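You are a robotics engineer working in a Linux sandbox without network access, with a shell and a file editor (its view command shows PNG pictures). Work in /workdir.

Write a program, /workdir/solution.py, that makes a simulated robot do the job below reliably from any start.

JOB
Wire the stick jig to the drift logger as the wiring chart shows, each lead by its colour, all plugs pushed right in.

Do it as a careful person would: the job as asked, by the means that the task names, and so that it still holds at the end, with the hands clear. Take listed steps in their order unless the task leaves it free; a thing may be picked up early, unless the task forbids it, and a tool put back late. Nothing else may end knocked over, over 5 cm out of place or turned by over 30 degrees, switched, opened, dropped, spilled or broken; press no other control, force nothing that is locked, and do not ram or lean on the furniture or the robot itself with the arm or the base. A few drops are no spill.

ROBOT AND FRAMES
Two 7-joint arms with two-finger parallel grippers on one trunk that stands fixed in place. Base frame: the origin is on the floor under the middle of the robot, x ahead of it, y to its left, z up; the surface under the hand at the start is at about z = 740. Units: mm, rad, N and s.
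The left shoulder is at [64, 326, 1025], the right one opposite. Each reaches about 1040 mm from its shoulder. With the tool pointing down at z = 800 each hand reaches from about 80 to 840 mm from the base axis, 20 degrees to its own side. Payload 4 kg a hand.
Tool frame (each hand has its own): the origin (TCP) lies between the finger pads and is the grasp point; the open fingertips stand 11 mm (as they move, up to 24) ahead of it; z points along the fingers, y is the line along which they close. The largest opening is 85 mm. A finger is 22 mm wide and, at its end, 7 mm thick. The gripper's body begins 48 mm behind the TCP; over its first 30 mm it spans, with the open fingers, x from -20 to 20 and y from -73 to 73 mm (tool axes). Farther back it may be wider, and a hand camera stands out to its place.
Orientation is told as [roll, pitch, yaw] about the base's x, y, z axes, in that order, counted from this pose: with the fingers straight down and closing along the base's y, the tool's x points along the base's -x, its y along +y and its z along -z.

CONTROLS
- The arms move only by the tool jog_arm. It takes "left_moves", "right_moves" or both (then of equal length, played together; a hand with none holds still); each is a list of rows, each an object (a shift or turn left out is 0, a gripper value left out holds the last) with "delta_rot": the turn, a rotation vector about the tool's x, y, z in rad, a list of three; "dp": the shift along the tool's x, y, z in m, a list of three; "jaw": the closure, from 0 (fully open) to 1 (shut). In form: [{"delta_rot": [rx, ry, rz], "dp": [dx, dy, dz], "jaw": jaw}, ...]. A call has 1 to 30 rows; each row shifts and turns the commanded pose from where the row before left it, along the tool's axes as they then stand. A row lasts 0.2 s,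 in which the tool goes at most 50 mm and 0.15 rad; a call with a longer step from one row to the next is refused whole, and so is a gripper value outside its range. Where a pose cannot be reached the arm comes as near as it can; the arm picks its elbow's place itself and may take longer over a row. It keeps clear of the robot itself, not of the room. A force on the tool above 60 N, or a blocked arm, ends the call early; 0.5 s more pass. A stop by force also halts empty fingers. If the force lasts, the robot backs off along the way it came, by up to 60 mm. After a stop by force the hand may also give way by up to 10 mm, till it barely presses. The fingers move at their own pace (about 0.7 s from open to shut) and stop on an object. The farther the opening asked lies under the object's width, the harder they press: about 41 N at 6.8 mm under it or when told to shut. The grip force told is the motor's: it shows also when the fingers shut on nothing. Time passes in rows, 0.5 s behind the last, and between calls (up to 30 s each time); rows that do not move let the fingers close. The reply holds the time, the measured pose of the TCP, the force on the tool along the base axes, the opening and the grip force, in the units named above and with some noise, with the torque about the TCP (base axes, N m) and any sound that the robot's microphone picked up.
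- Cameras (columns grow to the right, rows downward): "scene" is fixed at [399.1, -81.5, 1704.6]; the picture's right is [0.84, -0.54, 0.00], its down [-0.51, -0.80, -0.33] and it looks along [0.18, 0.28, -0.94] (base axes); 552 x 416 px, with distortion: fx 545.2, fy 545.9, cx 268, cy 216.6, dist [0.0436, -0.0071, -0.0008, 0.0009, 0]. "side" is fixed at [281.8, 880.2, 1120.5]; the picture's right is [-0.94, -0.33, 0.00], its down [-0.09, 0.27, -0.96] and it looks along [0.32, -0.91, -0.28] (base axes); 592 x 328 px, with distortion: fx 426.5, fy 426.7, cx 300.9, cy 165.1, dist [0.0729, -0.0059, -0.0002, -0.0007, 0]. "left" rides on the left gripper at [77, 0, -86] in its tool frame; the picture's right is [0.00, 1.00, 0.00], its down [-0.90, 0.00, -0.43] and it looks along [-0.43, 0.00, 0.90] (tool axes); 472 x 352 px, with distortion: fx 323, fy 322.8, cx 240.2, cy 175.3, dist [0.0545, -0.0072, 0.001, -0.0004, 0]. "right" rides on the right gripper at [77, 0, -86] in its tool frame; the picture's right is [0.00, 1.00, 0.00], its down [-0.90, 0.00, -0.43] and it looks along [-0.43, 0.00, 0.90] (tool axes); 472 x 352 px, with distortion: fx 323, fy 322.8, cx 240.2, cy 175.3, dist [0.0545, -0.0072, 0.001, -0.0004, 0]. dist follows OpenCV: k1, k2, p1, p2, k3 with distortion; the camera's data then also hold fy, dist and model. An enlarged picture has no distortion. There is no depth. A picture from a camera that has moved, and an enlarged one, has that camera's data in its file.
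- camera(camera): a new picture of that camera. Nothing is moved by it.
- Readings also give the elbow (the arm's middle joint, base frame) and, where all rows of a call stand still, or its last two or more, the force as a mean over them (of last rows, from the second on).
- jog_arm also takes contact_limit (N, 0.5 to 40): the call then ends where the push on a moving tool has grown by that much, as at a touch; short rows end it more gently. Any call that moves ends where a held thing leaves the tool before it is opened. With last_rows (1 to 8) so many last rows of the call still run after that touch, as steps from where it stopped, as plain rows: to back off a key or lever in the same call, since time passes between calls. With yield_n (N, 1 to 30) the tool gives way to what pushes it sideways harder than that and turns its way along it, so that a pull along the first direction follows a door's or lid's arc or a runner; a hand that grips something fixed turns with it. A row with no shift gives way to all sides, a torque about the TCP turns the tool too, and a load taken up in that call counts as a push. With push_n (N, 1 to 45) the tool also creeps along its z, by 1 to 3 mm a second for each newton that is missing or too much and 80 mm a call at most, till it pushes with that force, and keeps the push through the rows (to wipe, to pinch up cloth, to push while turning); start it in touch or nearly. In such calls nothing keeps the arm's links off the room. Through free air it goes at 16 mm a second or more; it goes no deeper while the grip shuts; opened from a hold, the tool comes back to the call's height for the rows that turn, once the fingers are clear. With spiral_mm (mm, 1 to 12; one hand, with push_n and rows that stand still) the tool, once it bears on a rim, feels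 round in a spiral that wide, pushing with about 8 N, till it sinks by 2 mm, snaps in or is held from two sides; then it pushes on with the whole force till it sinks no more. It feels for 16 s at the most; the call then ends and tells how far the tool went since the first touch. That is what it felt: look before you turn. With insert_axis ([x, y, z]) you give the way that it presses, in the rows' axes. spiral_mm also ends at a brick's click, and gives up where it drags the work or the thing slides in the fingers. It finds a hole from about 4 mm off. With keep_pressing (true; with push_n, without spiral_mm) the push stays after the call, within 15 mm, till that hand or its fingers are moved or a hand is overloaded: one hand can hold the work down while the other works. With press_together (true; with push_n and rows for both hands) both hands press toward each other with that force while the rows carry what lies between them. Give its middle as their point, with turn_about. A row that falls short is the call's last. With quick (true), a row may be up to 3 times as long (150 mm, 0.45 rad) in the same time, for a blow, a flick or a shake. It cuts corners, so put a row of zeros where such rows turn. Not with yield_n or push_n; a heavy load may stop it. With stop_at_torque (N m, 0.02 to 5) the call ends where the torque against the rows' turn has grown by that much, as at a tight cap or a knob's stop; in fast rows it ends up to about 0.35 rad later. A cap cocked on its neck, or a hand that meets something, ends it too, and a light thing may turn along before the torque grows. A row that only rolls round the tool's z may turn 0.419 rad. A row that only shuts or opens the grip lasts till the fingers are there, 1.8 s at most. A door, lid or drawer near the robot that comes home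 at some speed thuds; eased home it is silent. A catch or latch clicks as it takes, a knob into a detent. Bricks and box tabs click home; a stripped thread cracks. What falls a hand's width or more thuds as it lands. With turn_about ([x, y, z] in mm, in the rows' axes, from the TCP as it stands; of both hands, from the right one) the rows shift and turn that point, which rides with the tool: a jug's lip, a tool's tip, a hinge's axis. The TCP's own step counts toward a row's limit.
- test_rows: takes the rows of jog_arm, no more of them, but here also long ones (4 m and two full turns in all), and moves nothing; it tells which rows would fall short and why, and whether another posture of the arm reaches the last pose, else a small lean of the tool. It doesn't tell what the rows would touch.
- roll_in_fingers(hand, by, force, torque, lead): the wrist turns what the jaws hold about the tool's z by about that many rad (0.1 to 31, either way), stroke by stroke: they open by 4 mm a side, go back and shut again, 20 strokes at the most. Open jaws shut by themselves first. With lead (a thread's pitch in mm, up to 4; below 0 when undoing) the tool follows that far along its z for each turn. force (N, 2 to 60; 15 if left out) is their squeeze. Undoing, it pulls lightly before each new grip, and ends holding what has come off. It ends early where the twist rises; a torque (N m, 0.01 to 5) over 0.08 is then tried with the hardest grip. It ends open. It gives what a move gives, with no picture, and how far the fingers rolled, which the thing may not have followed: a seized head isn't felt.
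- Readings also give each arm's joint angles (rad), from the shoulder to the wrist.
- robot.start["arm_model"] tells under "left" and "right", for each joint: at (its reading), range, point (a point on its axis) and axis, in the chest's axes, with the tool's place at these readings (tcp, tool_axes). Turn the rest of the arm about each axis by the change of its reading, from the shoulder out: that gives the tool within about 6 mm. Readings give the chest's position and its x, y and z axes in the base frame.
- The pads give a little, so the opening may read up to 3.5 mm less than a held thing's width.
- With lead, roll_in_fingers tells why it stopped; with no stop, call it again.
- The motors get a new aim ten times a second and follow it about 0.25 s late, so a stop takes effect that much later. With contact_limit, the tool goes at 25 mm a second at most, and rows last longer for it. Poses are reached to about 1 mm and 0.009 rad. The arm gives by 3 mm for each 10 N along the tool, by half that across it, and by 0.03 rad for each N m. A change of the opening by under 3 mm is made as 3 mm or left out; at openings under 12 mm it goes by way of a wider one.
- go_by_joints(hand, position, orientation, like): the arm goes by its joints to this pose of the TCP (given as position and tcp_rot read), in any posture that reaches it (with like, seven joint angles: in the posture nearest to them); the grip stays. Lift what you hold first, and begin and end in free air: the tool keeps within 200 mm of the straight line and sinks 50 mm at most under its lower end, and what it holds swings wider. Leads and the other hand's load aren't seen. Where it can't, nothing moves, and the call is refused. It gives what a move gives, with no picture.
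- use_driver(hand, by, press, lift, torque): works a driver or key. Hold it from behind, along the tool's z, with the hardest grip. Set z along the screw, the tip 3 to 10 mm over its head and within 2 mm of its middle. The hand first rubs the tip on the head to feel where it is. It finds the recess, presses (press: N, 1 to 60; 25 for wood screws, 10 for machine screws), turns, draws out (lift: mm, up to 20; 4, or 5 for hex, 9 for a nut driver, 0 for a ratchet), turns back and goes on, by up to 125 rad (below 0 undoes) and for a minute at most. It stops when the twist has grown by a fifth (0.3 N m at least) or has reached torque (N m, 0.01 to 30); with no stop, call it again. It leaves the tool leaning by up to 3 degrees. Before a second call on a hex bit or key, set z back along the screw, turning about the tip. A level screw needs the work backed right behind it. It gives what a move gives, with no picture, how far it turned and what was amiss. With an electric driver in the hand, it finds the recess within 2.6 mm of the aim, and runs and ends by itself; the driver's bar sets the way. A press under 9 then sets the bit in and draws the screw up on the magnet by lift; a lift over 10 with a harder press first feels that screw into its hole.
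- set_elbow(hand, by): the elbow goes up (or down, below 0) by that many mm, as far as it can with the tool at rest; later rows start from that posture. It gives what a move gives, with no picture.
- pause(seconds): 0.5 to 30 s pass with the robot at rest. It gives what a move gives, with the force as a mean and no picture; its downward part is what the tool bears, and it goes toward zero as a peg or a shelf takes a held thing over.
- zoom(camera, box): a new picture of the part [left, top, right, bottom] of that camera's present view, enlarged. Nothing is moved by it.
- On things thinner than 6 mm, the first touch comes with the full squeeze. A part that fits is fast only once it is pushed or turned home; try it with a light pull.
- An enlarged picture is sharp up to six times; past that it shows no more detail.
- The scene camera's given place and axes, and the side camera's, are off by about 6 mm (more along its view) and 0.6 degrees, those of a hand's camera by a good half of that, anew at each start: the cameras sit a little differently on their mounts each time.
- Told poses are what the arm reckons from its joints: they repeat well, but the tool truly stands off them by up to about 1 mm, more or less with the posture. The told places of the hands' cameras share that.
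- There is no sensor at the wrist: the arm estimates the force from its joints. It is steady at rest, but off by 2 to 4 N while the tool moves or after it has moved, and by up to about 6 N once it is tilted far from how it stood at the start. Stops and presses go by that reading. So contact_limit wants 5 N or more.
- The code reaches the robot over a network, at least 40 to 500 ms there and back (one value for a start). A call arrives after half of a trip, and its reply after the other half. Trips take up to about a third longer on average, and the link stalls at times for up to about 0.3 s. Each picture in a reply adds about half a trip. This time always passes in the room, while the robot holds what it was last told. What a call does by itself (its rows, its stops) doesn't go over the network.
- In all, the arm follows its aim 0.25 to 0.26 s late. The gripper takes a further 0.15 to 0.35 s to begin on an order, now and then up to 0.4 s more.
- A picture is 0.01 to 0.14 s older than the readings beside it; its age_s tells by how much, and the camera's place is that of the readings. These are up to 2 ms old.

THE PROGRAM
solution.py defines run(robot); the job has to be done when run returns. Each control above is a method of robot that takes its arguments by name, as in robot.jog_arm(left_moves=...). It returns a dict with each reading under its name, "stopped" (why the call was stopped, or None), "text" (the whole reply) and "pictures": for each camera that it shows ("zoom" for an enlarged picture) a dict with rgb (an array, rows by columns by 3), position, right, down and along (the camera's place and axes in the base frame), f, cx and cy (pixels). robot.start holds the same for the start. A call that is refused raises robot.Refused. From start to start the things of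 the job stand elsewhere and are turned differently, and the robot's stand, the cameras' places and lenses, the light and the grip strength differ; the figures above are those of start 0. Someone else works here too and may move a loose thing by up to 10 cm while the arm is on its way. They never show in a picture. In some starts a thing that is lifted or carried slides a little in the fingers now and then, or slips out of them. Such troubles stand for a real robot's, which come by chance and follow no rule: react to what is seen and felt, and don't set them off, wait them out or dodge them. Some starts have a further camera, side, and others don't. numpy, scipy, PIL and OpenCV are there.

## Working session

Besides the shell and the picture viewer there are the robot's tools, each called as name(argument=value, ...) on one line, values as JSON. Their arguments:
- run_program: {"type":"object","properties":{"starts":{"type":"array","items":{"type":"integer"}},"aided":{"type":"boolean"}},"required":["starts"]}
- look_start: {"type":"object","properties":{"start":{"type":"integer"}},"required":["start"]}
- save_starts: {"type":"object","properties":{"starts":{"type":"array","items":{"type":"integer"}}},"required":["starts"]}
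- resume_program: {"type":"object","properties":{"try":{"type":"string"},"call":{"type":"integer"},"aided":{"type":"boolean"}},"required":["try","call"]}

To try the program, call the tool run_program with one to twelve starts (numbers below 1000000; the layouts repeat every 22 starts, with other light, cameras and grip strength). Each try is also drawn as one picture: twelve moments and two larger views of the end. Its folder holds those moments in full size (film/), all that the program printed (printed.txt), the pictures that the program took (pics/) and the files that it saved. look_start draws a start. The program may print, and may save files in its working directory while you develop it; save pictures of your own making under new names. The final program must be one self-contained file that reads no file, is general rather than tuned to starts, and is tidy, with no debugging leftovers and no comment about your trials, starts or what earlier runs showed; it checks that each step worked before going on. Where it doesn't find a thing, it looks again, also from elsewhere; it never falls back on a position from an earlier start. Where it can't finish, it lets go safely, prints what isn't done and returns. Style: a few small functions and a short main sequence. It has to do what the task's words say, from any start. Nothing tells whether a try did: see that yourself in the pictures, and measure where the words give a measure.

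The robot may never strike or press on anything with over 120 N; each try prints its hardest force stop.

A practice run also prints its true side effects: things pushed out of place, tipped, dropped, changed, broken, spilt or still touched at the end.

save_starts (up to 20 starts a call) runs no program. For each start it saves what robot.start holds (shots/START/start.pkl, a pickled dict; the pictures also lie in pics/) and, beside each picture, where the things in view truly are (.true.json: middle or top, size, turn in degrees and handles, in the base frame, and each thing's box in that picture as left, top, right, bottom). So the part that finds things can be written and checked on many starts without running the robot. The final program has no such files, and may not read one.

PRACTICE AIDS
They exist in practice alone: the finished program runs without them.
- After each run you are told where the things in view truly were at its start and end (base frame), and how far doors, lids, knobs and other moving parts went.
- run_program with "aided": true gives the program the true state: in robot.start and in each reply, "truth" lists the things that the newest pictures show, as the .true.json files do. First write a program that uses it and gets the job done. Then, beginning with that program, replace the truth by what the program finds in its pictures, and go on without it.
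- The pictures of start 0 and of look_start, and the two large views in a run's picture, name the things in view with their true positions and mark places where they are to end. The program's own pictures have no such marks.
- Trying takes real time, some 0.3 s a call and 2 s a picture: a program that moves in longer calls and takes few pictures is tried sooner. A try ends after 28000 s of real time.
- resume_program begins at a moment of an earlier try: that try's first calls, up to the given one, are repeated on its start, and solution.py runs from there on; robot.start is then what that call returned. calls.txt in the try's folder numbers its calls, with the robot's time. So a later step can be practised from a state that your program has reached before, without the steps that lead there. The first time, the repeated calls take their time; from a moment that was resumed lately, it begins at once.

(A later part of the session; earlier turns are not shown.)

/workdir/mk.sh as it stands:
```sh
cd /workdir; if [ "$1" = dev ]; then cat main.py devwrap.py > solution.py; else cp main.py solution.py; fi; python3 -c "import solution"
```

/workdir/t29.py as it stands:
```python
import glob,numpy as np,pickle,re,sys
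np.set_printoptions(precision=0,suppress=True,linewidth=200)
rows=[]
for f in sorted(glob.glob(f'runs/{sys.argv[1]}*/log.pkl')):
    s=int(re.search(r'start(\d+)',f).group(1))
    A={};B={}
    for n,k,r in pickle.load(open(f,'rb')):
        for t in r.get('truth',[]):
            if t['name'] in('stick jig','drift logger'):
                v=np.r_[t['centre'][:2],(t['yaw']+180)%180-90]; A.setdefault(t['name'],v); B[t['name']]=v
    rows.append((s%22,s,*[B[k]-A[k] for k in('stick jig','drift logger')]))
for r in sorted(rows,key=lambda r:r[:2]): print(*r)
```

run_program(starts=[301,302,303,304,305,306,307,308], aided=true)

```text
start 301: the program ran to its end; ended at 654 s after 384 calls; force stops 0; side effects: none; picture: runs/029_start301/film.png
truly, at the start (base frame, mm): yellow lead middle [534.0, 146.0, 742.0]; yellow plug middle [540.0, 335.0, 746.0], turned 178.0 degrees; yellow plug middle [529.0, -44.0, 746.0], turned 178.0 degrees; blue lead middle [657.0, 160.0, 742.0]; blue plug middle [681.0, 347.0, 746.0], turned 171.0 degrees; blue plug middle [622.0, -26.0, 746.0], turned 169.0 degrees; green lead middle [499.0, 58.0, 742.0]; green plug middle [497.0, 247.0, 746.0], turned -179.0 degrees; green plug middle [503.0, -132.0, 746.0], turned -179.0 degrees; red lead middle [640.0, 162.0, 743.0]; red plug middle [605.0, 348.0, 746.0], turned -171.0 degrees; red plug middle [666.0, -25.0, 746.0], turned -180.0 degrees; button pad middle [517.0, 427.0, 755.0], turned -90.0 degrees; direction pad middle [517.0, 481.0, 754.0], turned -90.0 degrees; menu key strip middle [577.0, 454.0, 754.0], turned -90.0 degrees; keys tray middle [611.0, 454.0, 744.0], turned -90.0 degrees
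truly, at the end (base frame, mm): yellow lead middle [588.0, 143.0, 761.0]; yellow plug middle [657.0, 267.0, 774.0], turned 96.0 degrees; yellow plug middle [689.0, 37.0, 774.0], turned -84.0 degrees; blue lead middle [586.0, 145.0, 758.0]; blue plug middle [661.0, 236.0, 774.0], turned 96.0 degrees; blue plug middle [689.0, 99.0, 774.0], turned 89.0 degrees; green lead middle [585.0, 101.0, 761.0]; green plug middle [664.0, 205.0, 774.0], turned 96.0 degrees; green plug middle [689.0, 6.0, 774.0], turned -82.0 degrees; red lead middle [585.0, 101.0, 756.0]; red plug middle [667.0, 174.0, 774.0], turned 96.0 degrees; red plug middle [689.0, 68.0, 774.0], turned 89.0 degrees; lock ring middle [542.0, -221.0, 773.0], turned -90.0 degrees; handheld middle [530.0, -305.0, 760.0], turned -90.0 degrees; button pad middle [517.0, 427.0, 755.0], turned -90.0 degrees; lock ring middle [542.0, -389.0, 773.0], turned -90.0 degrees
All four leads are wired as the chart shows.
384 calls; 135 dropped; 316 dropped

start 302: the program ran to its end; ended at 819 s after 534 calls; force stops 0; side effects: none; picture: runs/029_start302/film.png
truly, at the start (base frame, mm): yellow lead middle [535.0, -31.0, 742.0]; yellow plug middle [529.0, 159.0, 746.0], turned -178.0 degrees; yellow plug middle [544.0, -220.0, 746.0], turned -178.0 degrees; blue lead middle [626.0, -11.0, 742.0]; blue plug middle [637.0, 178.0, 746.0], turned 176.0 degrees; blue plug middle [614.0, -200.0, 746.0], turned 176.0 degrees; green lead middle [495.0, -29.0, 742.0]; green plug middle [497.0, 161.0, 746.0], turned 180.0 degrees; green plug middle [495.0, -218.0, 746.0], turned 180.0 degrees; red lead middle [576.0, 23.0, 742.0]; red plug middle [574.0, 212.0, 746.0], turned -179.0 degrees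; red plug middle [580.0, -166.0, 746.0], turned -179.0 degrees; lock ring middle [542.0, -321.0, 773.0], turned -90.0 degrees; button pad middle [517.0, 327.0, 755.0], turned -90.0 degrees; menu key strip middle [577.0, 354.0, 754.0], turned -90.0 degrees; new stick middle [655.0, -293.0, 762.0], turned -90.0 degrees
truly, at the end (base frame, mm): yellow lead middle [596.0, 42.0, 763.0]; yellow plug middle [661.0, 169.0, 774.0], turned 99.0 degrees; yellow plug middle [698.0, -67.0, 774.0], turned -84.0 degrees; blue lead middle [584.0, 52.0, 758.0]; blue plug middle [665.0, 138.0, 774.0], turned 98.0 degrees; blue plug middle [692.0, -5.0, 774.0], turned 93.0 degrees; green lead middle [596.0, -5.0, 761.0]; green plug middle [670.0, 108.0, 774.0], turned 99.0 degrees; green plug middle [701.0, -98.0, 774.0], turned -78.0 degrees; red lead middle [590.0, 7.0, 756.0]; red plug middle [675.0, 77.0, 774.0], turned 98.0 degrees; red plug middle [695.0, -36.0, 774.0], turned -73.0 degrees; lock ring middle [542.0, -321.0, 773.0], turned -90.0 degrees; direction pad middle [517.0, 381.0, 754.0], turned -90.0 degrees; button pad middle [517.0, 327.0, 755.0], turned -90.0 degrees; handheld middle [530.0, -405.0, 760.0], turned -90.0 degrees
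All four leads are wired as the chart shows.
534 calls; 134 dropped; 193 dropped; 395 dropped

start 303: the program ran to its end; ended at 1183 s after 695 calls; force stops 0; side effects: none; picture: runs/029_start303/film.png
truly, at the start (base frame, mm): yellow lead middle [531.0, 109.0, 742.0]; yellow plug middle [540.0, 298.0, 746.0], turned 177.0 degrees; yellow plug middle [522.0, -81.0, 746.0], turned 177.0 degrees; blue lead middle [598.0, 19.0, 742.0]; blue plug middle [614.0, 208.0, 746.0], turned 175.0 degrees; blue plug middle [582.0, -170.0, 746.0], turned 175.0 degrees; green lead middle [506.0, 30.0, 742.0]; green plug middle [494.0, 219.0, 746.0], turned -176.0 degrees; green plug middle [521.0, -159.0, 746.0], turned -176.0 degrees; red lead middle [701.0, -52.0, 742.0]; red plug middle [654.0, 132.0, 746.0], turned -165.0 degrees; red plug middle [749.0, -235.0, 746.0], turned -166.0 degrees; lock ring middle [542.0, -271.0, 773.0], turned -90.0 degrees; handheld middle [530.0, -355.0, 760.0], turned -90.0 degrees; new stick middle [655.0, -243.0, 762.0], turned -90.0 degrees; button pad middle [517.0, 377.0, 755.0], turned -90.0 degrees
truly, at the end (base frame, mm): yellow lead middle [613.0, 103.0, 764.0]; yellow plug middle [703.0, 218.0, 774.0], turned 84.0 degrees; yellow plug middle [692.0, -15.0, 774.0], turned -83.0 degrees; blue lead middle [610.0, 97.0, 773.0]; blue plug middle [699.0, 187.0, 774.0], turned -95.0 degrees; blue plug middle [690.0, 46.0, 774.0], turned 92.0 degrees; green lead middle [607.0, 54.0, 776.0]; green plug middle [696.0, 156.0, 774.0], turned -96.0 degrees; green plug middle [693.0, -47.0, 774.0], turned 92.0 degrees; red lead middle [594.0, 59.0, 759.0]; red plug middle [692.0, 126.0, 774.0],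 turned 85.0 degrees; red plug middle [691.0, 15.0, 774.0], turned -88.0 degrees; lock ring middle [542.0, -271.0, 773.0], turned -90.0 degrees; button pad middle [517.0, 377.0, 755.0], turned -90.0 degrees; direction pad middle [517.0, 431.0, 754.0], turned -90.0 degrees; handheld middle [530.0, -355.0, 760.0], turned -90.0 degrees
All four leads are wired as the chart shows.
695 calls;  68 dropped; 110 dropped; 502 dropped

start 304: the program ran to its end; ended at 1188 s after 672 calls; force stops 0; side effects: none; picture: runs/029_start304/film.png
truly, at the start (base frame, mm): yellow lead middle [531.0, 39.0, 742.0]; yellow plug middle [521.0, 228.0, 746.0], turned -177.0 degrees; yellow plug middle [541.0, -150.0, 746.0], turned -177.0 degrees; blue lead middle [651.0, 65.0, 742.0]; blue plug middle [684.0, 252.0, 746.0], turned 170.0 degrees; blue plug middle [618.0, -121.0, 746.0], turned 170.0 degrees; green lead middle [480.0, 49.0, 742.0]; green plug middle [482.0, 238.0, 746.0], turned 179.0 degrees; green plug middle [479.0, -141.0, 746.0], turned 180.0 degrees; red lead middle [564.0, -30.0, 742.0]; red plug middle [556.0, 159.0, 746.0], turned -177.0 degrees; red plug middle [573.0, -220.0, 746.0], turned -177.0 degrees; button pad middle [517.0, 327.0, 755.0], turned -90.0 degrees; lock ring middle [542.0, -321.0, 773.0], turned -90.0 degrees; direction pad middle [517.0, 381.0, 754.0], turned -90.0 degrees; menu key strip middle [577.0, 354.0, 754.0], turned -90.0 degrees
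truly, at the end (base frame, mm): yellow lead middle [611.0, 46.0, 767.0]; yellow plug middle [676.0, 172.0, 774.0], turned 96.0 degrees; yellow plug middle [705.0, -69.0, 774.0], turned 99.0 degrees; blue lead middle [598.0, 39.0, 757.0]; blue plug middle [679.0, 141.0, 774.0], turned -84.0 degrees; blue plug middle [694.0, -8.0, 774.0], turned 100.0 degrees; green lead middle [608.0, -3.0, 763.0]; green plug middle [682.0, 110.0, 774.0], turned 96.0 degrees; green plug middle [710.0, -100.0, 774.0], turned -80.0 degrees; red lead middle [598.0, 3.0, 755.0]; red plug middle [685.0, 80.0, 774.0], turned 95.0 degrees; red plug middle [700.0, -39.0, 774.0], turned -78.0 degrees; lock ring middle [542.0, -321.0, 773.0], turned -90.0 degrees; direction pad middle [517.0, 381.0, 754.0], turned -90.0 degrees; button pad middle [517.0, 327.0, 755.0], turned -90.0 degrees; handheld middle [530.0, -405.0, 760.0], turned -90.0 degrees
All four leads are wired as the chart shows.
672 calls; 118 dropped; 163 dropped; 471 dropped; 542 something is in way of fingers; 553 something is in way of fingers; 564 something is in way of fingers; 575 something is in way of fingers

start 305: the program ran to its end; ended at 707 s after 477 calls; force stops 0; side effects: none; picture: runs/029_start305/film.png
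truly, at the start (base frame, mm): yellow lead middle [520.0, -38.0, 742.0]; yellow plug middle [552.0, 148.0, 746.0], turned 171.0 degrees; yellow plug middle [480.0, -223.0, 746.0], turned 169.0 degrees; blue lead middle [664.0, 22.0, 742.0]; blue plug middle [660.0, 211.0, 746.0], turned -179.0 degrees; blue plug middle [668.0, -167.0, 746.0], turned -179.0 degrees; green lead middle [513.0, 2.0, 743.0]; green plug middle [509.0, 191.0, 746.0], turned 180.0 degrees; green plug middle [520.0, -187.0, 746.0], turned 178.0 degrees; red lead middle [576.0, 44.0, 742.0]; red plug middle [584.0, 234.0, 746.0], turned 178.0 degrees; red plug middle [569.0, -145.0, 746.0], turned 178.0 degrees; lock ring middle [542.0, -321.0, 773.0], turned -90.0 degrees; new stick middle [655.0, -293.0, 762.0], turned -90.0 degrees; handheld middle [530.0, -405.0, 760.0], turned -90.0 degrees; new stick middle [655.0, -347.0, 762.0], turned -90.0 degrees
truly, at the end (base frame, mm): yellow lead middle [608.0, 47.0, 764.0]; yellow plug middle [689.0, 165.0, 774.0], turned 90.0 degrees; yellow plug middle [695.0, -66.0, 774.0], turned -84.0 degrees; blue lead middle [595.0, 52.0, 758.0]; blue plug middle [689.0, 134.0, 774.0], turned 90.0 degrees; blue plug middle [690.0, -5.0, 774.0], turned -75.0 degrees; green lead middle [603.0, 2.0, 763.0]; green plug middle [689.0, 103.0, 774.0], turned 90.0 degrees; green plug middle [697.0, -97.0, 774.0], turned 93.0 degrees; red lead middle [594.0, 9.0, 756.0]; red plug middle [689.0, 72.0, 774.0], turned 90.0 degrees; red plug middle [692.0, -35.0, 774.0], turned -67.0 degrees; lock ring middle [542.0, -321.0, 773.0], turned -90.0 degrees; direction pad middle [517.0, 381.0, 754.0], turned -90.0 degrees; button pad middle [517.0, 327.0, 755.0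], turned -90.0 degrees; handheld middle [530.0, -405.0, 760.0], turned -90.0 degrees
All four leads are wired as the chart shows.
477 calls; 152 dropped; 175 dropped; 288 dropped

start 306: the program ran to its end; ended at 795 s after 525 calls; force stops 0; side effects: none; picture: runs/029_start306/film.png
truly, at the start (base frame, mm): yellow lead middle [536.0, -18.0, 742.0]; yellow plug middle [530.0, 172.0, 746.0], turned -178.0 degrees; yellow plug middle [543.0, -207.0, 746.0], turned -178.0 degrees; blue lead middle [680.0, -71.0, 742.0]; blue plug middle [616.0, 107.0, 746.0], turned -161.0 degrees; blue plug middle [743.0, -250.0, 746.0], turned -161.0 degrees; green lead middle [489.0, -25.0, 742.0]; green plug middle [492.0, 165.0, 746.0], turned 179.0 degrees; green plug middle [486.0, -214.0, 746.0], turned 179.0 degrees; red lead middle [561.0, 56.0, 742.0]; red plug middle [568.0, 245.0, 746.0], turned 178.0 degrees; red plug middle [556.0, -133.0, 746.0], turned 178.0 degrees; button pad middle [517.0, 327.0, 755.0], turned -90.0 degrees; lock ring middle [542.0, -321.0, 773.0], turned -90.0 degrees; menu key strip middle [577.0, 354.0, 754.0], turned -90.0 degrees; direction pad middle [517.0, 381.0, 754.0], turned -90.0 degrees
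truly, at the end (base frame, mm): yellow lead middle [590.0, 26.0, 762.0]; yellow plug middle [650.0, 154.0, 774.0], turned 106.0 degrees; yellow plug middle [701.0, -69.0, 774.0], turned -82.0 degrees; blue lead middle [593.0, 16.0, 756.0]; blue plug middle [658.0, 124.0, 774.0], turned 106.0 degrees; blue plug middle [693.0, -7.0, 774.0], turned 96.0 degrees; green lead middle [594.0, -18.0, 763.0]; green plug middle [667.0, 94.0, 774.0], turned 106.0 degrees; green plug middle [705.0, -99.0, 774.0], turned 92.0 degrees; red lead middle [590.0, -9.0, 757.0]; red plug middle [676.0, 64.0, 774.0], turned 106.0 degrees; red plug middle [697.0, -38.0, 774.0], turned 94.0 degrees; lock ring middle [542.0, -321.0, 773.0], turned -90.0 degrees; direction pad middle [517.0, 381.0, 754.0], turned -90.0 degrees; button pad middle [517.0, 327.0, 755.0], turned -90.0 degrees; handheld middle [530.0, -405.0, 760.0], turned -90.0 degrees
All four leads are wired as the chart shows.
525 calls;  87 dropped; 363 dropped; 470 dropped

start 307: the program ran to its end; ended at 894 s after 514 calls; force stops 0; side effects: none; picture: runs/029_start307/film.png
truly, at the start (base frame, mm): yellow lead middle [531.0, -12.0, 742.0]; yellow plug middle [521.0, 177.0, 746.0], turned -177.0 degrees; yellow plug middle [542.0, -201.0, 746.0], turned -177.0 degrees; blue lead middle [661.0, 20.0, 742.0]; blue plug middle [615.0, 204.0, 746.0], turned -166.0 degrees; blue plug middle [706.0, -164.0, 746.0], turned -166.0 degrees; green lead middle [487.0, 61.0, 742.0]; green plug middle [482.0, 250.0, 746.0], turned -178.0 degrees; green plug middle [495.0, -128.0, 746.0], turned -178.0 degrees; red lead middle [558.0, 61.0, 742.0]; red plug middle [554.0, 251.0, 746.0],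 turned -178.0 degrees; red plug middle [564.0, -128.0, 746.0], turned -179.0 degrees; lock ring middle [542.0, -321.0, 773.0], turned -90.0 degrees; handheld middle [530.0, -405.0, 760.0], turned -90.0 degrees; new stick middle [655.0, -293.0, 762.0], turned -90.0 degrees; button pad middle [517.0, 327.0, 755.0], turned -90.0 degrees
truly, at the end (base frame, mm): yellow lead middle [592.0, 46.0, 763.0]; yellow plug middle [667.0, 168.0, 774.0], turned 97.0 degrees; yellow plug middle [689.0, -63.0, 774.0], turned 84.0 degrees; blue lead middle [585.0, 52.0, 757.0]; blue plug middle [670.0, 137.0, 774.0], turned 97.0 degrees; blue plug middle [690.0, -1.0, 774.0], turned 78.0 degrees; green lead middle [590.0, 3.0, 764.0]; green plug middle [674.0, 106.0, 774.0], turned 97.0 degrees; green plug middle [690.0, -94.0, 774.0], turned -94.0 degrees; red lead middle [585.0, 14.0, 757.0]; red plug middle [678.0, 75.0, 774.0], turned 97.0 degrees; red plug middle [690.0, -32.0, 774.0], turned -88.0 degrees; lock ring middle [542.0, -321.0, 773.0], turned -90.0 degrees; direction pad middle [517.0, 381.0, 754.0], turned -90.0 degrees; button pad middle [517.0, 327.0, 755.0], turned -90.0 degrees; handheld middle [530.0, -405.0, 760.0], turned -90.0 degrees
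All four leads are wired as the chart shows.
514 calls; 185 dropped; 288 dropped; 378 dropped

start 308: the program ran to its end; ended at 634 s after 386 calls; force stops 0; side effects: none; picture: runs/029_start308/film.png
truly, at the start (base frame, mm): yellow lead middle [541.0, 155.0, 742.0]; yellow plug middle [542.0, 344.0, 746.0], turned -180.0 degrees; yellow plug middle [541.0, -35.0, 746.0], turned 180.0 degrees; blue lead middle [670.0, 153.0, 742.0]; blue plug middle [673.0, 343.0, 746.0], turned 179.0 degrees; blue plug middle [666.0, -36.0, 746.0], turned 179.0 degrees; green lead middle [495.0, 104.0, 742.0]; green plug middle [484.0, 294.0, 746.0], turned -176.0 degrees; green plug middle [508.0, -85.0, 746.0], turned -176.0 degrees; red lead middle [593.0, 153.0, 742.0]; red plug middle [604.0, 342.0, 746.0], turned 177.0 degrees; red plug middle [584.0, -36.0, 746.0], turned 177.0 degrees; button pad middle [517.0, 427.0, 755.0], turned -90.0 degrees; lock ring middle [542.0, -221.0, 773.0], turned -90.0 degrees; direction pad middle [517.0, 481.0, 754.0], turned -90.0 degrees; menu key strip middle [577.0, 454.0, 754.0], turned -90.0 degrees
truly, at the end (base frame, mm): yellow lead middle [555.0, 129.0, 753.0]; yellow plug middle [663.0, 259.0, 774.0], turned 100.0 degrees; yellow plug middle [537.0, -52.0, 746.0], turned -169.0 degrees; blue lead middle [576.0, 136.0, 751.0]; blue plug middle [669.0, 228.0, 774.0], turned 100.0 degrees; blue plug middle [673.0, 85.0, 746.0], turned -72.0 degrees; green lead middle [551.0, 76.0, 753.0]; green plug middle [674.0, 198.0, 774.0], turned 100.0 degrees; green plug middle [500.0, -101.0, 746.0], turned 177.0 degrees; red lead middle [566.0, 72.0, 750.0]; red plug middle [680.0, 167.0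, 774.0], turned 100.0 degrees; red plug middle [589.0, -92.0, 746.0], turned -154.0 degrees; lock ring middle [542.0, -221.0, 773.0], turned -90.0 degrees; handheld middle [530.0, -305.0, 760.0], turned -90.0 degrees; button pad middle [517.0, 427.0, 755.0], turned -90.0 degrees; lock ring middle [542.0, -389.0, 773.0], turned -90.0 degrees
Not done: the blue plug is not right in the logger (the right hand cannot reach [666.  82. 871.]). Still to be wired: logger socket 1, logger socket 2, logger socket 3, logger socket 4.
386 calls;  79 dropped; 194 dropped; 284 right hand was stopped: stopped in row 8; 294 right hand cannot reach [665.  83. 871.]; 303 right hand cannot reach [666.  82. 871.]; 312 right hand cannot reach [665.  82. 871.]; 321 right hand cannot reach [665.  82. 871.]; 330
```

```bash
cd /workdir && sh mk.sh && cp main_027.py solution.py; python3 t29.py 029; for d in runs/029*; do echo $d $(grep -h "INJECT\|slide_back" $d/notes.txt | sed 's/INJECT //' | tr -s ' \n' ' '); done
```

```text
0 308 [ 0.  0. -1.] [0. 0. 0.]
15 301 [0. 0. 0.] [0. 0. 0.]
16 302 [3. 0. 0.] [7. 1. 5.]
17 303 [ 8. -2. -7.] [ 2. -1.  2.]
18 304 [0. 0. 0.] [12.  2. 10.]
19 305 [0. 0. 0.] [4. 1. 5.]
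20 306 [ 0. -1.  0.] [9. 1. 7.]
21 307 [ 2. -1. -2.] [0. 0. 0.]
runs/029_start301 133 drop [539.3 324. 781.7] 144 skew -3.09 -4.15 -0.63 238 box 6.20 50.79 314 drop [495. -57.9 824.4] 324 skew 1.03 3.18 -2.38
runs/029_start302 65 skew -3.61 -1.52 -0.57 105 slide_back jig 1 None 132 drop [598.4 164.5 824.7] 191 drop [630.2 178.4 788.9] 259 skew -3.09 -10.92 -1.41 350 box 8.36 -34.93 393 drop [614.4 -48.1 827. ]
runs/029_start303 66 drop [607.3 127.6 827.3] 108 drop [658.5 135.4 787.6] 158 box -3.97 36.60 191 skew -3.49 -10.67 -0.63 331 skew 0.28 -5.11 -1.87 500 drop [595.8 -77.6 825. ]
runs/029_start304 116 drop [630.5 150.3 797.8] 161 drop [648.8 151.4 788.7] 222 box -23.94 24.09 267 skew -3.62 10.08 -0.58 469 drop [ 532.2 -120.1 781.1] 480 skew 0.63 -8.26 -0.86
runs/029_start305 150 drop [608.6 171.7 827.1] 173 drop [643.1 179.7 799. ] 187 box -1.93 -48.21 286 drop [610.3 -41.9 827.5] 296 skew -1.48 -0.02 -1.28 366 skew -3.53 10.86 -0.68
runs/029_start306 85 drop [493.5 152.2 782.5] 183 skew 0.85 0.61 -0.25 228 skew -3.50 10.63 -2.19 361 drop [671. -55.9 788.9] 390 box -1.55 -8.82 468 drop [ 660.8 -119.3 799.4]
runs/029_start307 83 box -12.74 16.10 183 drop [631. 173.5 787.6] 212 skew 5.52 -3.10 -0.01 286 drop [583. 158.8 825.1] 376 drop [ 570.1 -186. 825. ] 419 skew 4.49 10.04 -0.42
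runs/029_start308 77 drop [626.3 201. 799.1] 106 box 9.07 -6.75 192 drop [631.5 266.8 788. ] 277 skew -2.89 -5.80 -2.87
```

```bash
cd /workdir && ls && cmp solution.py main_027.py; diff main.py main_027.py; wc -l main.py
```

```text
base.py
cache
cache.py
cam.py
dev.py
devwrap.py
ed.py
handmodel.py
inject.py
ins.py
lg.py
main.py
main_027.py
main_explore.py
mg.py
mk.sh
montage.py
pics
pk.py
pv.py
replay.py
runs
shots
solution.py
src
src_024
src_026
st.py
st2.py
start0
t1.py
t10.py
t11.py
t12.py
t13.py
t14.py
t15.py
t16.py
t17.py
t18.py
t19.py
t2.py
t20.py
t21.py
t22.py
t23.py
t24.py
t25.py
t26.py
t27.py
t28.py
t29.py
t3.py
t30.py
t4.py
t5.py
t6.py
t7.py
t8.py
t9.py
tmp
tr.py
truth.py
x1.py
8c8
< from collections import Counter, namedtuple
---
> from collections import namedtuple
424c424
<         self.chart, self.boxes, self.filled, self.slides = {}, {}, set(), Counter()
---
>         self.chart, self.boxes, self.filled, self.slid_back = {}, {}, set(), set()
662,663c662,663
<     """Slides the box back from a plug that lies too close before it. Behind the box there is room for that twice."""
<     if bench.slides[name] == 2:
---
>     """Slides the box back from a plug that lies too close before it. Behind the box there is room for that once."""
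>     if name in bench.slid_back:
671c671
<     bench.slides[name] += 1
---
>     bench.slid_back.add(name)
891 main.py
```

```bash
cd /workdir && sed -n 1,460p main.py
```

```text
"""Wires the stick jig to the drift logger as the wiring chart shows.

For each plug one hand takes it and pushes it in while the other holds the loose box down.
Units are mm, rad and N. A pose is a 4 x 4 matrix in the base frame. The frame of a plug lies in the
middle of its body's front, that of a box amid its row of sockets; x points the way a plug goes in.
"""
import itertools
from collections import Counter, namedtuple
from contextlib import suppress

import cv2
import numpy as np
from scipy.ndimage import map_coordinates
from scipy.spatial.transform import Rotation

TABLE, MAT_WIDTH = 740.0, 480.0
PLUG_RADIUS, PIN, CABLE_RADIUS, SLACK_SPAN = 6.0, 12.0, 2.0, 290.0
BOX_DEPTH, BOX_WIDTH, BOX_HEIGHT = 76.0, 144.0, 66.0
SOCKET_HEIGHT, SOCKET_PITCH = 33.8, 31.0
BOX_TOP = BOX_HEIGHT - SOCKET_HEIGHT
BOXES, LEADS = ("jig", "logger"), ("red", "yellow", "green", "blue")
HUES = {"red": (3, 10, 0.40), "yellow": (48, 15, 0.40), "green": (120, 30, 0.22),
        "blue": (217, 22, 0.36), "orange": (22, 9, 0.48)}       # hue, its tolerance, least saturation
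CLEAR, LIKELY = 0.84, 0.58                                       # quality of a plug's sighting
FINGERTIP = 24.0                                                 # ahead of the TCP, jaws nearly shut
ENTERED = 3.5                                                    # least depth of a pin that has found its hole
SEATED = 4.0                                                     # largest gap that a plug at home may seem to leave
HOLD_FORCE, PUSH_FORCE = 33.0, 23.0
GIVE = 0.35                                                      # of the arm, in mm/N
EASY_POSTURE = [-0.3, 0.3, -0.4, 1.8, 0.1, 1.15, 1.3]            # leaves every joint room
UP = np.array([0.0, 0.0, 1.0])

Grasp = namedtuple("Grasp", "tool opening width")


class Setback(Exception):
    """A step did not work out."""


# ---------------------------------------------------------------- geometry

def frame(x=0.0, y=0.0, z=0.0, roll=0.0, pitch=0.0, yaw=0.0):
    pose = np.eye(4)
    pose[:3, :3] = Rotation.from_euler("xyz", [roll, pitch, yaw]).as_matrix()
    pose[:3, 3] = x, y, z
    return pose


DOWN = frame(pitch=np.pi)
FIRM_GRIP = frame(-21, pitch=np.radians(-3)) @ frame(z=FINGERTIP - 4.5) @ DOWN      # the tool in the plug's frame


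def place(pose, points):
    return np.asarray(points, float) @ pose[:3, :3].T + pose[:3, 3]


def local(pose, points):
    return (np.asarray(points, float) - pose[:3, 3]) @ pose[:3, :3]


def heading(pose):
    return np.arctan2(pose[1, 0], pose[0, 0])


def apart(first, second):
    """Distance and angle between two poses."""
    step = np.linalg.inv(first) @ second
    return np.linalg.norm(step[:3, 3]), Rotation.from_matrix(step[:3, :3]).magnitude()


def lattice(*axes):
    return np.stack(np.meshgrid(*axes, indexing="ij"), -1).reshape(-1, len(axes)).astype(float)


def level(spot, height):
    """The pose of a level thing at a spot (x, y, heading)."""
    return frame(spot[0], spot[1], height, yaw=spot[2])


def spread(points, spots, height):
    """The points of a level thing as they lie at each of many spots."""
    x, y, turn = spots.T[:, :, None]
    u, v, w = points.reshape(-1, 3).T
    cos, sin = np.cos(turn), np.sin(turn)
    moved = np.stack(np.broadcast_arrays(x + cos * u - sin * v, y + sin * u + cos * v, height + w), -1)
    return moved.reshape(len(spots), *points.shape)


# ---------------------------------------------------------------- seeing

class View:
    """A picture and the camera that took it; shift corrects the camera's place, in its own axes."""

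    def __init__(self, picture, shift):
        self.axes = np.array([picture[key] for key in ("right", "down", "along")], float)
        self.eye = np.array(picture["position"], float) + np.array(shift) @ self.axes
        self.lens = picture["f"], picture.get("fy", picture["f"]), picture["cx"], picture["cy"]
        self.dist = picture.get("dist", (0.0,) * 5)
        self.rgb = cv2.GaussianBlur(np.asarray(picture["rgb"], np.float32) / 255, (0, 0), 0.7)
        self.hue, self.saturation, self.value = cv2.split(cv2.cvtColor(self.rgb, cv2.COLOR_RGB2HSV))

    def colour(self, name):
        """How surely each pixel has that colour, from 0 to 1."""
        hue, tolerance, least = HUES[name]
        off = abs((self.hue - hue + 180) % 360 - 180)
        return (np.clip((tolerance - off) / 4 + 0.5, 0, 1) * np.clip((self.saturation - least) / 0.2 + 0.5, 0, 1)
                * (self.value > 0.1))

    def lead(self, name):
        """The same for a lead, without the fringe that blur gives it on a dull ground."""
        chroma = self.colour(name) * self.saturation * self.value
        return self.colour(name) * np.clip(chroma / (0.3 * cv2.dilate(chroma, np.ones((9, 9))) + 1e-4) - 0.5, 0, 1)

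    def leads(self, without=None):
        return np.max([self.lead(colour) for colour in LEADS if colour != without], 0)

    def pixels(self, points):
        x, y, depth = np.moveaxis((points - self.eye) @ self.axes.T, -1, 0)
        x, y = x / np.maximum(depth, 1), y / np.maximum(depth, 1)
        r2 = np.minimum(x * x + y * y, 2)
        k1, k2, p1, p2 = self.dist[:4]
        swell = 1 + k1 * r2 + k2 * r2 * r2 + 2 * (p1 * y + p2 * x)
        fx, fy, cx, cy = self.lens
        return np.array([cy + fy * (y * swell + p1 * r2), cx + fx * (x * swell + p2 * r2)])

    def sample(self, image, points):
        """The image's values where the points show, NaN outside the picture."""
        return map_coordinates(image, self.pixels(points), order=1, cval=np.nan)

    def thick(self, image, points):
        """Whether the image marks something wider than a cable at the points."""
        steps = 3.5 * np.array([[1, 0, 0], [-1, 0, 0], [0, 1, 0], [0, -1, 0], [0, 0, 0]])
        return np.min([self.sample(image, points + step) for step in steps], 0) > 0.4

    def contrast(self, image, pairs):
        """Mean step of the image from the outer to the inner point of the pairs (..., n, 2, 3)."""
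        values = self.sample(image, pairs)
        return np.nan_to_num(np.clip(values[..., 0] - values[..., 1], -1, 1)).mean(-1)


def edge(start, end, outward, count):
    """Pairs of points that straddle a straight edge."""
    return np.linspace(start, end, count)[:, None] + np.outer([-1, 1], outward)


def ranked(score, guesses, margin):
    """The guesses and their scores, the best first; score(guesses, margin) rates many guesses at once."""
    scores = np.concatenate([score(part, margin) for part in np.array_split(guesses, len(guesses) // 4000 + 1)])
    order = np.argsort(-scores)
    return guesses[order], scores[order]


def climb(score, guess, steps, margins):
    """Refines a guess on ever finer grids."""
    moves = lattice(*[np.arange(-2, 3) if step else [0] for step in steps]) * steps
    for margin, scale in itertools.product(margins, (0.6, 0.2)):
        guesses = guess + moves * margin * scale
        scores = score(guesses, margin)
        guess = np.average(guesses, 0, np.exp((scores - scores.max()) / 0.01))
    return guess, scores.max()


def camera_shift(view, tool, opening):
    """How far the hand's camera sits from its told place, by the outline of the open pads, or None."""
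    def score(shifts, margin):
        pad = np.concatenate([edge((9.5, 1.5, 10), (9.5, 6, 10), np.array([0.7, 0, 0.7]) * margin, 5),
                              edge((6, 0, 11), (-6, 0, 11), (0, -margin, 0), 8),
                              edge((-11, 0, 5), (-11, 0, -18), np.array([-0.7, -0.7, 0]) * margin, 12),
                              edge((11, 8, 6), (11, 8, 1), np.array([0.7, 0.7, 0]) * margin, 3)]) + (0, opening / 2, 0)
        pairs = place(tool, np.concatenate([pad, pad * (1, -1, 1)]))
        return -view.contrast(shade, pairs - (shifts @ view.axes)[:, None, None])

    shade = view.rgb.mean(2) ** 2
    shade = np.minimum(shade / np.median(shade), 1)
    guess = ranked(score, lattice(*[np.arange(-12, 12.1, 1.5)] * 3), 2.0)[0][0]
    shift, quality = climb(score, guess, (1, 1, 1), (2.0, 1.0, 0.5))
    return shift if quality > 0.35 else None


def plug_outline(eye, margin):
    """Edge pairs of a plug's body, boot and the start of its cable, as seen from eye (plug frame)."""
    girth = PLUG_RADIUS * np.hypot(1, eye[1] / eye[2])
    front = PLUG_RADIUS * (-0.5 if eye[0] > 0 else 0.5)
    tail = [[(x, max(radius - margin, 0), 0), (x, radius * girth / PLUG_RADIUS + margin, 0)]
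            for x, radius in ((-30, 3.6), (-34, 2.9), (-39, 2.0), (-44, 2.0))]
    half = np.concatenate([edge((-3, girth, 0), (-23, girth, 0), (0, margin, 0), 6),
                           edge((0, 1, front), (0, 3, front), (margin, 0, 0), 3), tail])
    return np.concatenate([half, half * (1, -1, 1)])


def fit_plug(view, image, guess, height, margins=(3.0, 1.5, 0.8)):
    """The pose near the guess at which a level plug matches the image best, and its outline there."""
    def score(spots, margin):
        return view.contrast(image, spread(plug_outline(eye, margin), spots, height))

    eye = local(level(guess, height), view.eye)
    plug = level(climb(score, guess, (1, 1, 0.05), margins)[0], height)
    return plug, place(plug, plug_outline(eye, 1.6))


def find_plugs(view, colour):
    """What looks like a plug of that colour on the table, as (quality, pose). Other leads may hide a part of it."""
    def score(spots, margin):
        return view.contrast(image, spread(plug_outline(UP, margin), spots, height))

    image, others, height = view.lead(colour), view.leads(colour), TABLE + PLUG_RADIUS
    points = lattice(np.arange(200, 820, 3), view.eye[1] + np.arange(-420, 420, 3), [height])
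    points = points[view.thick(image, points)] * (1, 1, 0)
    spots = [points + (13 * np.cos(turn), 13 * np.sin(turn), turn) for turn in np.radians(np.arange(0, 360, 15))]
    spots, scores = ranked(score, np.concatenate(spots), 3.5)
    spots, plugs = spots[scores > max(0.4, scores.max(initial=0) - 0.4)], []
    while len(spots):
        plug, pairs = fit_plug(view, image, spots[0], height)
        hidden = np.nan_to_num(view.sample(others, pairs[:, 0])).mean()
        plugs.append((view.contrast(image, pairs) + 0.6 * min(hidden, 0.25), plug))
        spots = spots[np.linalg.norm(spots[:, :2] - spots[0, :2], axis=1) > 18]
    return plugs


def trace_cable(view, colour, plug):
    """Poses along the cable behind a plug, as far as it shows."""
    image, strip = view.colour(colour), lattice(np.arange(-18, 0), [-1, 0, 1], [0])
    pose, poses = plug @ frame(-40, 0, CABLE_RADIUS - PLUG_RADIUS), []
    for _ in range(14):
        ways = [pose @ frame(yaw=turn) for turn in np.radians(np.arange(-36, 37, 3))]
        fits = [np.nan_to_num(view.sample(image, place(way, strip))).mean() for way in ways]
        if max(fits) < 0.4:
            break
        pose = ways[np.argmax(fits)] @ frame(-12)
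        poses.append(pose)
    return poses


def find_socket(view, socket):
    """The socket's pose by the light ring round its hole, or None."""
    def score(spots, _):
        return view.contrast(image, spread(pairs, spots, socket[2, 3]))

    turns = np.radians(np.arange(0, 360, 20))
    circle = np.c_[0 * turns, np.cos(turns), np.sin(turns)]
    pairs = np.concatenate([np.stack([2.75 * circle, radius * circle], 1) for radius in (1.7, 3.8)])
    image, near = np.log(view.rgb[..., 2] + 0.04), np.arange(-7, 7, 0.4)
    spots = place(socket, lattice(near, near, [0])) * (1, 1, 0) + heading(socket) * UP
    spot, quality = climb(score, ranked(score, spots, 0)[0][0], (1, 1, 0), (0.4,))
    return level(spot, socket[2, 3]) if quality > 0.15 else None


def rectangle(near, far, half, heights, margin):
    """Edge pairs of a level rectangle; heights are those of its near, far, left and right side."""
    return np.concatenate([
        edge((near, -0.85 * half, heights[0]), (near, 0.85 * half, heights[0]), (-margin, 0, 0), 8),
        edge((far, -0.85 * half, heights[1]), (far, 0.85 * half, heights[1]), (margin, 0, 0), 8),
        edge((near + 5, half, heights[2]), (far - 5, half, heights[2]), (0, margin, 0), 5),
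        edge((near + 5, -half, heights[3]), (far - 5, -half, heights[3]), (0, -margin, 0), 5)])


def jig_outline(eye, margin):
    """The orange box's silhouette as seen from eye (box frame), and the dark plate on its top."""
    seen = eye[0] < 0, eye[0] > BOX_DEPTH, eye[1] > BOX_WIDTH / 2, eye[1] < -BOX_WIDTH / 2
    body = rectangle(2, BOX_DEPTH - 1, BOX_WIDTH / 2 - 0.8, np.where(seen, -SOCKET_HEIGHT, BOX_TOP), margin)
    return np.concatenate([body, rectangle(33, 68, 19.4, [BOX_TOP + 1] * 4, margin)[::2, ::-1]])


def logger_outline(_, margin):
    """The pale green display on the black box's top."""
    return rectangle(29.2, 66.2, 52.4, [BOX_TOP] * 4, margin)


def find_box(view, name):
    """Pose of the jig or the logger, or None."""
    def score(spots, margin):
        return view.contrast(image, spread(outline(eye, margin), spots, height))

    if name == "jig":
        image, outline = view.colour("orange"), jig_outline
        marks = image
    else:
        image, outline = np.log(view.rgb.mean(2) + 0.06), logger_outline
        red, green, blue = np.moveaxis(np.log(view.rgb + 0.01), -1, 0)
        marks = ((abs(2 * green - red - blue - 0.33) < 0.15) & (view.value > 0.22)).astype(np.float32)
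    height, eye = TABLE + SOCKET_HEIGHT, np.array([1.0, 0.0, 1.0])
    spots = lattice(np.arange(540, 780, 6), view.eye[1] + np.arange(-420, 420, 6), np.radians(np.arange(-42, 43, 7)))
    patches = spread(lattice([42, 56], [-44, -30, 30, 44], [BOX_TOP]), spots, height)
    spots = spots[(view.sample(marks, patches) > 0.5).sum(1) >= 6]
    if not len(spots):
        return None
    spot = ranked(score, spots, 5.0)[0][0]
    eye = local(level(spot, height), view.eye)
    spot, quality = climb(score, spot, (1, 1, 0.015), (8.0, 4.0, 2.5))
    return level(climb(score, spot, (1, 1, 0.015), (1.2,))[0], height) if quality > 0.5 else None


def colours_at_panel(view, panels):
    """The colours of the chart's lines where they meet a panel, from its top row down, or None."""
    lines = {colour: view.colour(colour) > 0.5 for colour in LEADS}
    count, labels, stats, _ = cv2.connectedComponentsWithStats(panels.astype(np.uint8))
    for label in range(1, count):
        if stats[label, cv2.CC_STAT_AREA] > 2000:
            away = cv2.distanceTransform((labels != label).astype(np.uint8), cv2.DIST_L2, 3)
            rows = {colour: np.nonzero(line & (away > 3) & (away < 20))[0] for colour, line in lines.items()}
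            if all(len(found) > 25 and np.ptp(found) < 16 for found in rows.values()):
                return sorted(LEADS, key=lambda colour: np.median(rows[colour]) * -view.axes[1, 2])
    return None


def read_chart(view):
    """For each box the colours that belong in its sockets, from left to right, or None."""
    chart = {"jig": colours_at_panel(view, view.colour("orange") > 0.5),
             "logger": colours_at_panel(view, view.value < 0.5 * np.median(view.value))}
    return chart if all(chart.values()) else None


# ---------------------------------------------------------------- a hand

class Hand:
    def __init__(self, robot, name):
        self.robot, self.name, self.side = robot, name, 1 if name == "left" else -1
        self.outward = self.side * np.pi / 2
        self.reply, self.camera_shift, self.idle_force, self.heard = robot.start, np.zeros(3), np.zeros(3), ""

    def reading(self, key):
        return np.array(self.reply[f"{self.name}_{key}"], float)

    @property
    def pose(self):
        return frame(*self.reading("position"), *self.reading("tcp_rot")) @ DOWN

    def look(self):
        return View(self.robot.camera(camera=self.name)["pictures"][self.name], self.camera_shift)

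    def look_between_fingers(self):
        return View(self.robot.zoom(camera=self.name, box=[133, 180, 347, 340])["pictures"]["zoom"], self.camera_shift)

    def look_from(self, goal):
        """A view with open fingers, from as near that pose as the arm comes."""
        self.travel(goal, 40.0, 85)
        return self.look()

    def jog(self, rows, **options):
        """Plays the rows; tells why they were stopped, if they were."""
        for first in range(0, len(rows), 30):
            self.reply = self.robot.jog_arm(**{f"{self.name}_moves": rows[first:first + 30]}, **options)
            self.heard += str(self.reply.get("heard", ""))
            if self.reply["stopped"]:
                return self.reply["stopped"]
        return None

    def open_to(self, width):
        self.jog([{"jaw": max(0.0, 1 - width / 85)}])
        return self.reading("opening")

    def head_for(self, goal, step=40.0, width=None, **options):
        """Plays the rows that lead straight to a pose."""
        start = self.pose
        turn = Rotation.from_matrix(start[:3, :3].T @ goal[:3, :3]).as_rotvec()
        shift = local(start, goal[:3, 3])
        count = int(max(np.linalg.norm(shift) / step, np.linalg.norm(turn) / 0.13)) + 1
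        jaw = {} if width is None else {"jaw": 1 - width / 85}
        rows = [{"dp": (Rotation.from_rotvec(-turn * row / count).apply(shift) / count / 1000).tolist(),
                 "delta_rot": (turn / count).tolist(), **jaw} for row in range(count)]
        return self.jog(rows, **options)

    def travel(self, goal, step, width):
        """The same through what should be free air."""
        stopped = self.head_for(goal, step, width)
        if stopped:
            raise Setback(f"the {self.name} hand was stopped: {stopped}")

    def go(self, goal, step=40.0, width=None, within=6.0):
        """Travels to a pose and checks that it was reached."""
        for _ in range(3):
            self.travel(goal, step, width)
            distance, angle = apart(self.pose, goal)
            if distance < within and angle < 0.02 + within / 200:
                return
        if distance > within + 2 or angle > 0.06:
            raise Setback(f"the {self.name} hand cannot reach {goal[:3, 3].round()}")

    def nudge(self, shift, step=4.0, **options):
        """Shifts the aim along the base axes, also while the hand bears on something."""
        count = int(np.linalg.norm(shift) / step) + 1
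        return self.jog([{"dp": (shift @ self.pose[:3, :3] / count / 1000).tolist()}] * count, **options)

    def tare(self):
        self.idle_force, self.heard = self.reading("force"), ""

    def bear(self, force, until=None):
        """Shifts the aim, by 22 mm at most, till the hand pushes with that force or that sound is heard."""
        moved = np.zeros(3)
        for _ in range(10):
            missing = force + self.reading("force") - self.idle_force
            moved += GIVE * missing
            done = np.linalg.norm(missing) < 3 or (until and until in self.heard)
            if done or np.linalg.norm(moved) > 22 or self.nudge(GIVE * missing):
                return

    def rise(self, height):
        if self.pose[2, 3] < TABLE + height - 3:
            self.head_for(frame(z=TABLE + height - self.pose[2, 3]) @ self.pose, 25)

    def let_go(self):
        self.open_to(max(22, self.reading("opening")))
        self.rise(170)

    def park(self):
        """Goes aside and, where it can, into the easy posture."""
        position = [420, 50 + 340 * self.side, TABLE + 260]
        aside = frame(*position, yaw=self.outward) @ DOWN
        if apart(self.pose, aside)[0] < 5:
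            return
        self.rise(170)
        self.head_for(aside)
        with suppress(self.robot.Refused):
            self.reply = self.robot.go_by_joints(hand=self.name, position=position, like=EASY_POSTURE,
                                                 orientation=[0, 0, self.outward])


# ---------------------------------------------------------------- finding things on the bench

class Bench:
    """What is known of the chart and the boxes, and which sockets (box, number) have their plug."""

    def __init__(self):
        self.chart, self.boxes, self.filled, self.slides = {}, {}, set(), Counter()

    def update(self, view, name, doubt=0.0):
        """Looks for a box in a view and tells whether it was seen. A shift smaller than doubt is not believed."""
        seen = find_box(view, name)
        if seen is not None:
            distance, angle = apart(seen, self.boxes.get(name, np.eye(4)))
            if max(distance, angle * BOX_WIDTH / 2) > doubt:
                self.boxes[name] = seen
        return seen is not None

    @property
    def middle(self):
        return np.mean([box[1, 3] for box in self.boxes.values()])

    def socket(self, name, number):
        return self.boxes[name] @ frame(y=(1.5 - number) * SOCKET_PITCH)

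    def unfilled(self):
        return [f"{name} socket {number + 1}" for name in BOXES for number in range(4)
                if (name, number) not in self.filled]

    def overstretch(self, colour, plug):
        """By how much a loose plug lies too far for its cable to be slack, once the other end is in the jig."""
        slot = "jig", self.chart["jig"].index(colour)
        span = np.linalg.norm(place(self.socket(*slot), (-37, 0, 0)) - place(plug, (-37, 0, 0)))
        return max(0, span - SLACK_SPAN) if slot in self.filled else 0

    def clearance(self, points):
        """Least distance of the points from the boxes and the plugs in them."""
        size = np.array([BOX_DEPTH, BOX_WIDTH, BOX_HEIGHT])
        solids = [(box @ frame(BOX_DEPTH / 2, z=BOX_TOP - BOX_HEIGHT / 2), size / 2) for box in self.boxes.values()]
        solids += [(self.socket(*slot) @ frame(-22), (22, PLUG_RADIUS, PLUG_RADIUS)) for slot in self.filled]
        return min(np.linalg.norm(np.maximum(abs(local(pose, points)) - half, 0), axis=-1).min()
                   for pose, half in solids)

    def is_plugged(self, view, plug):
```

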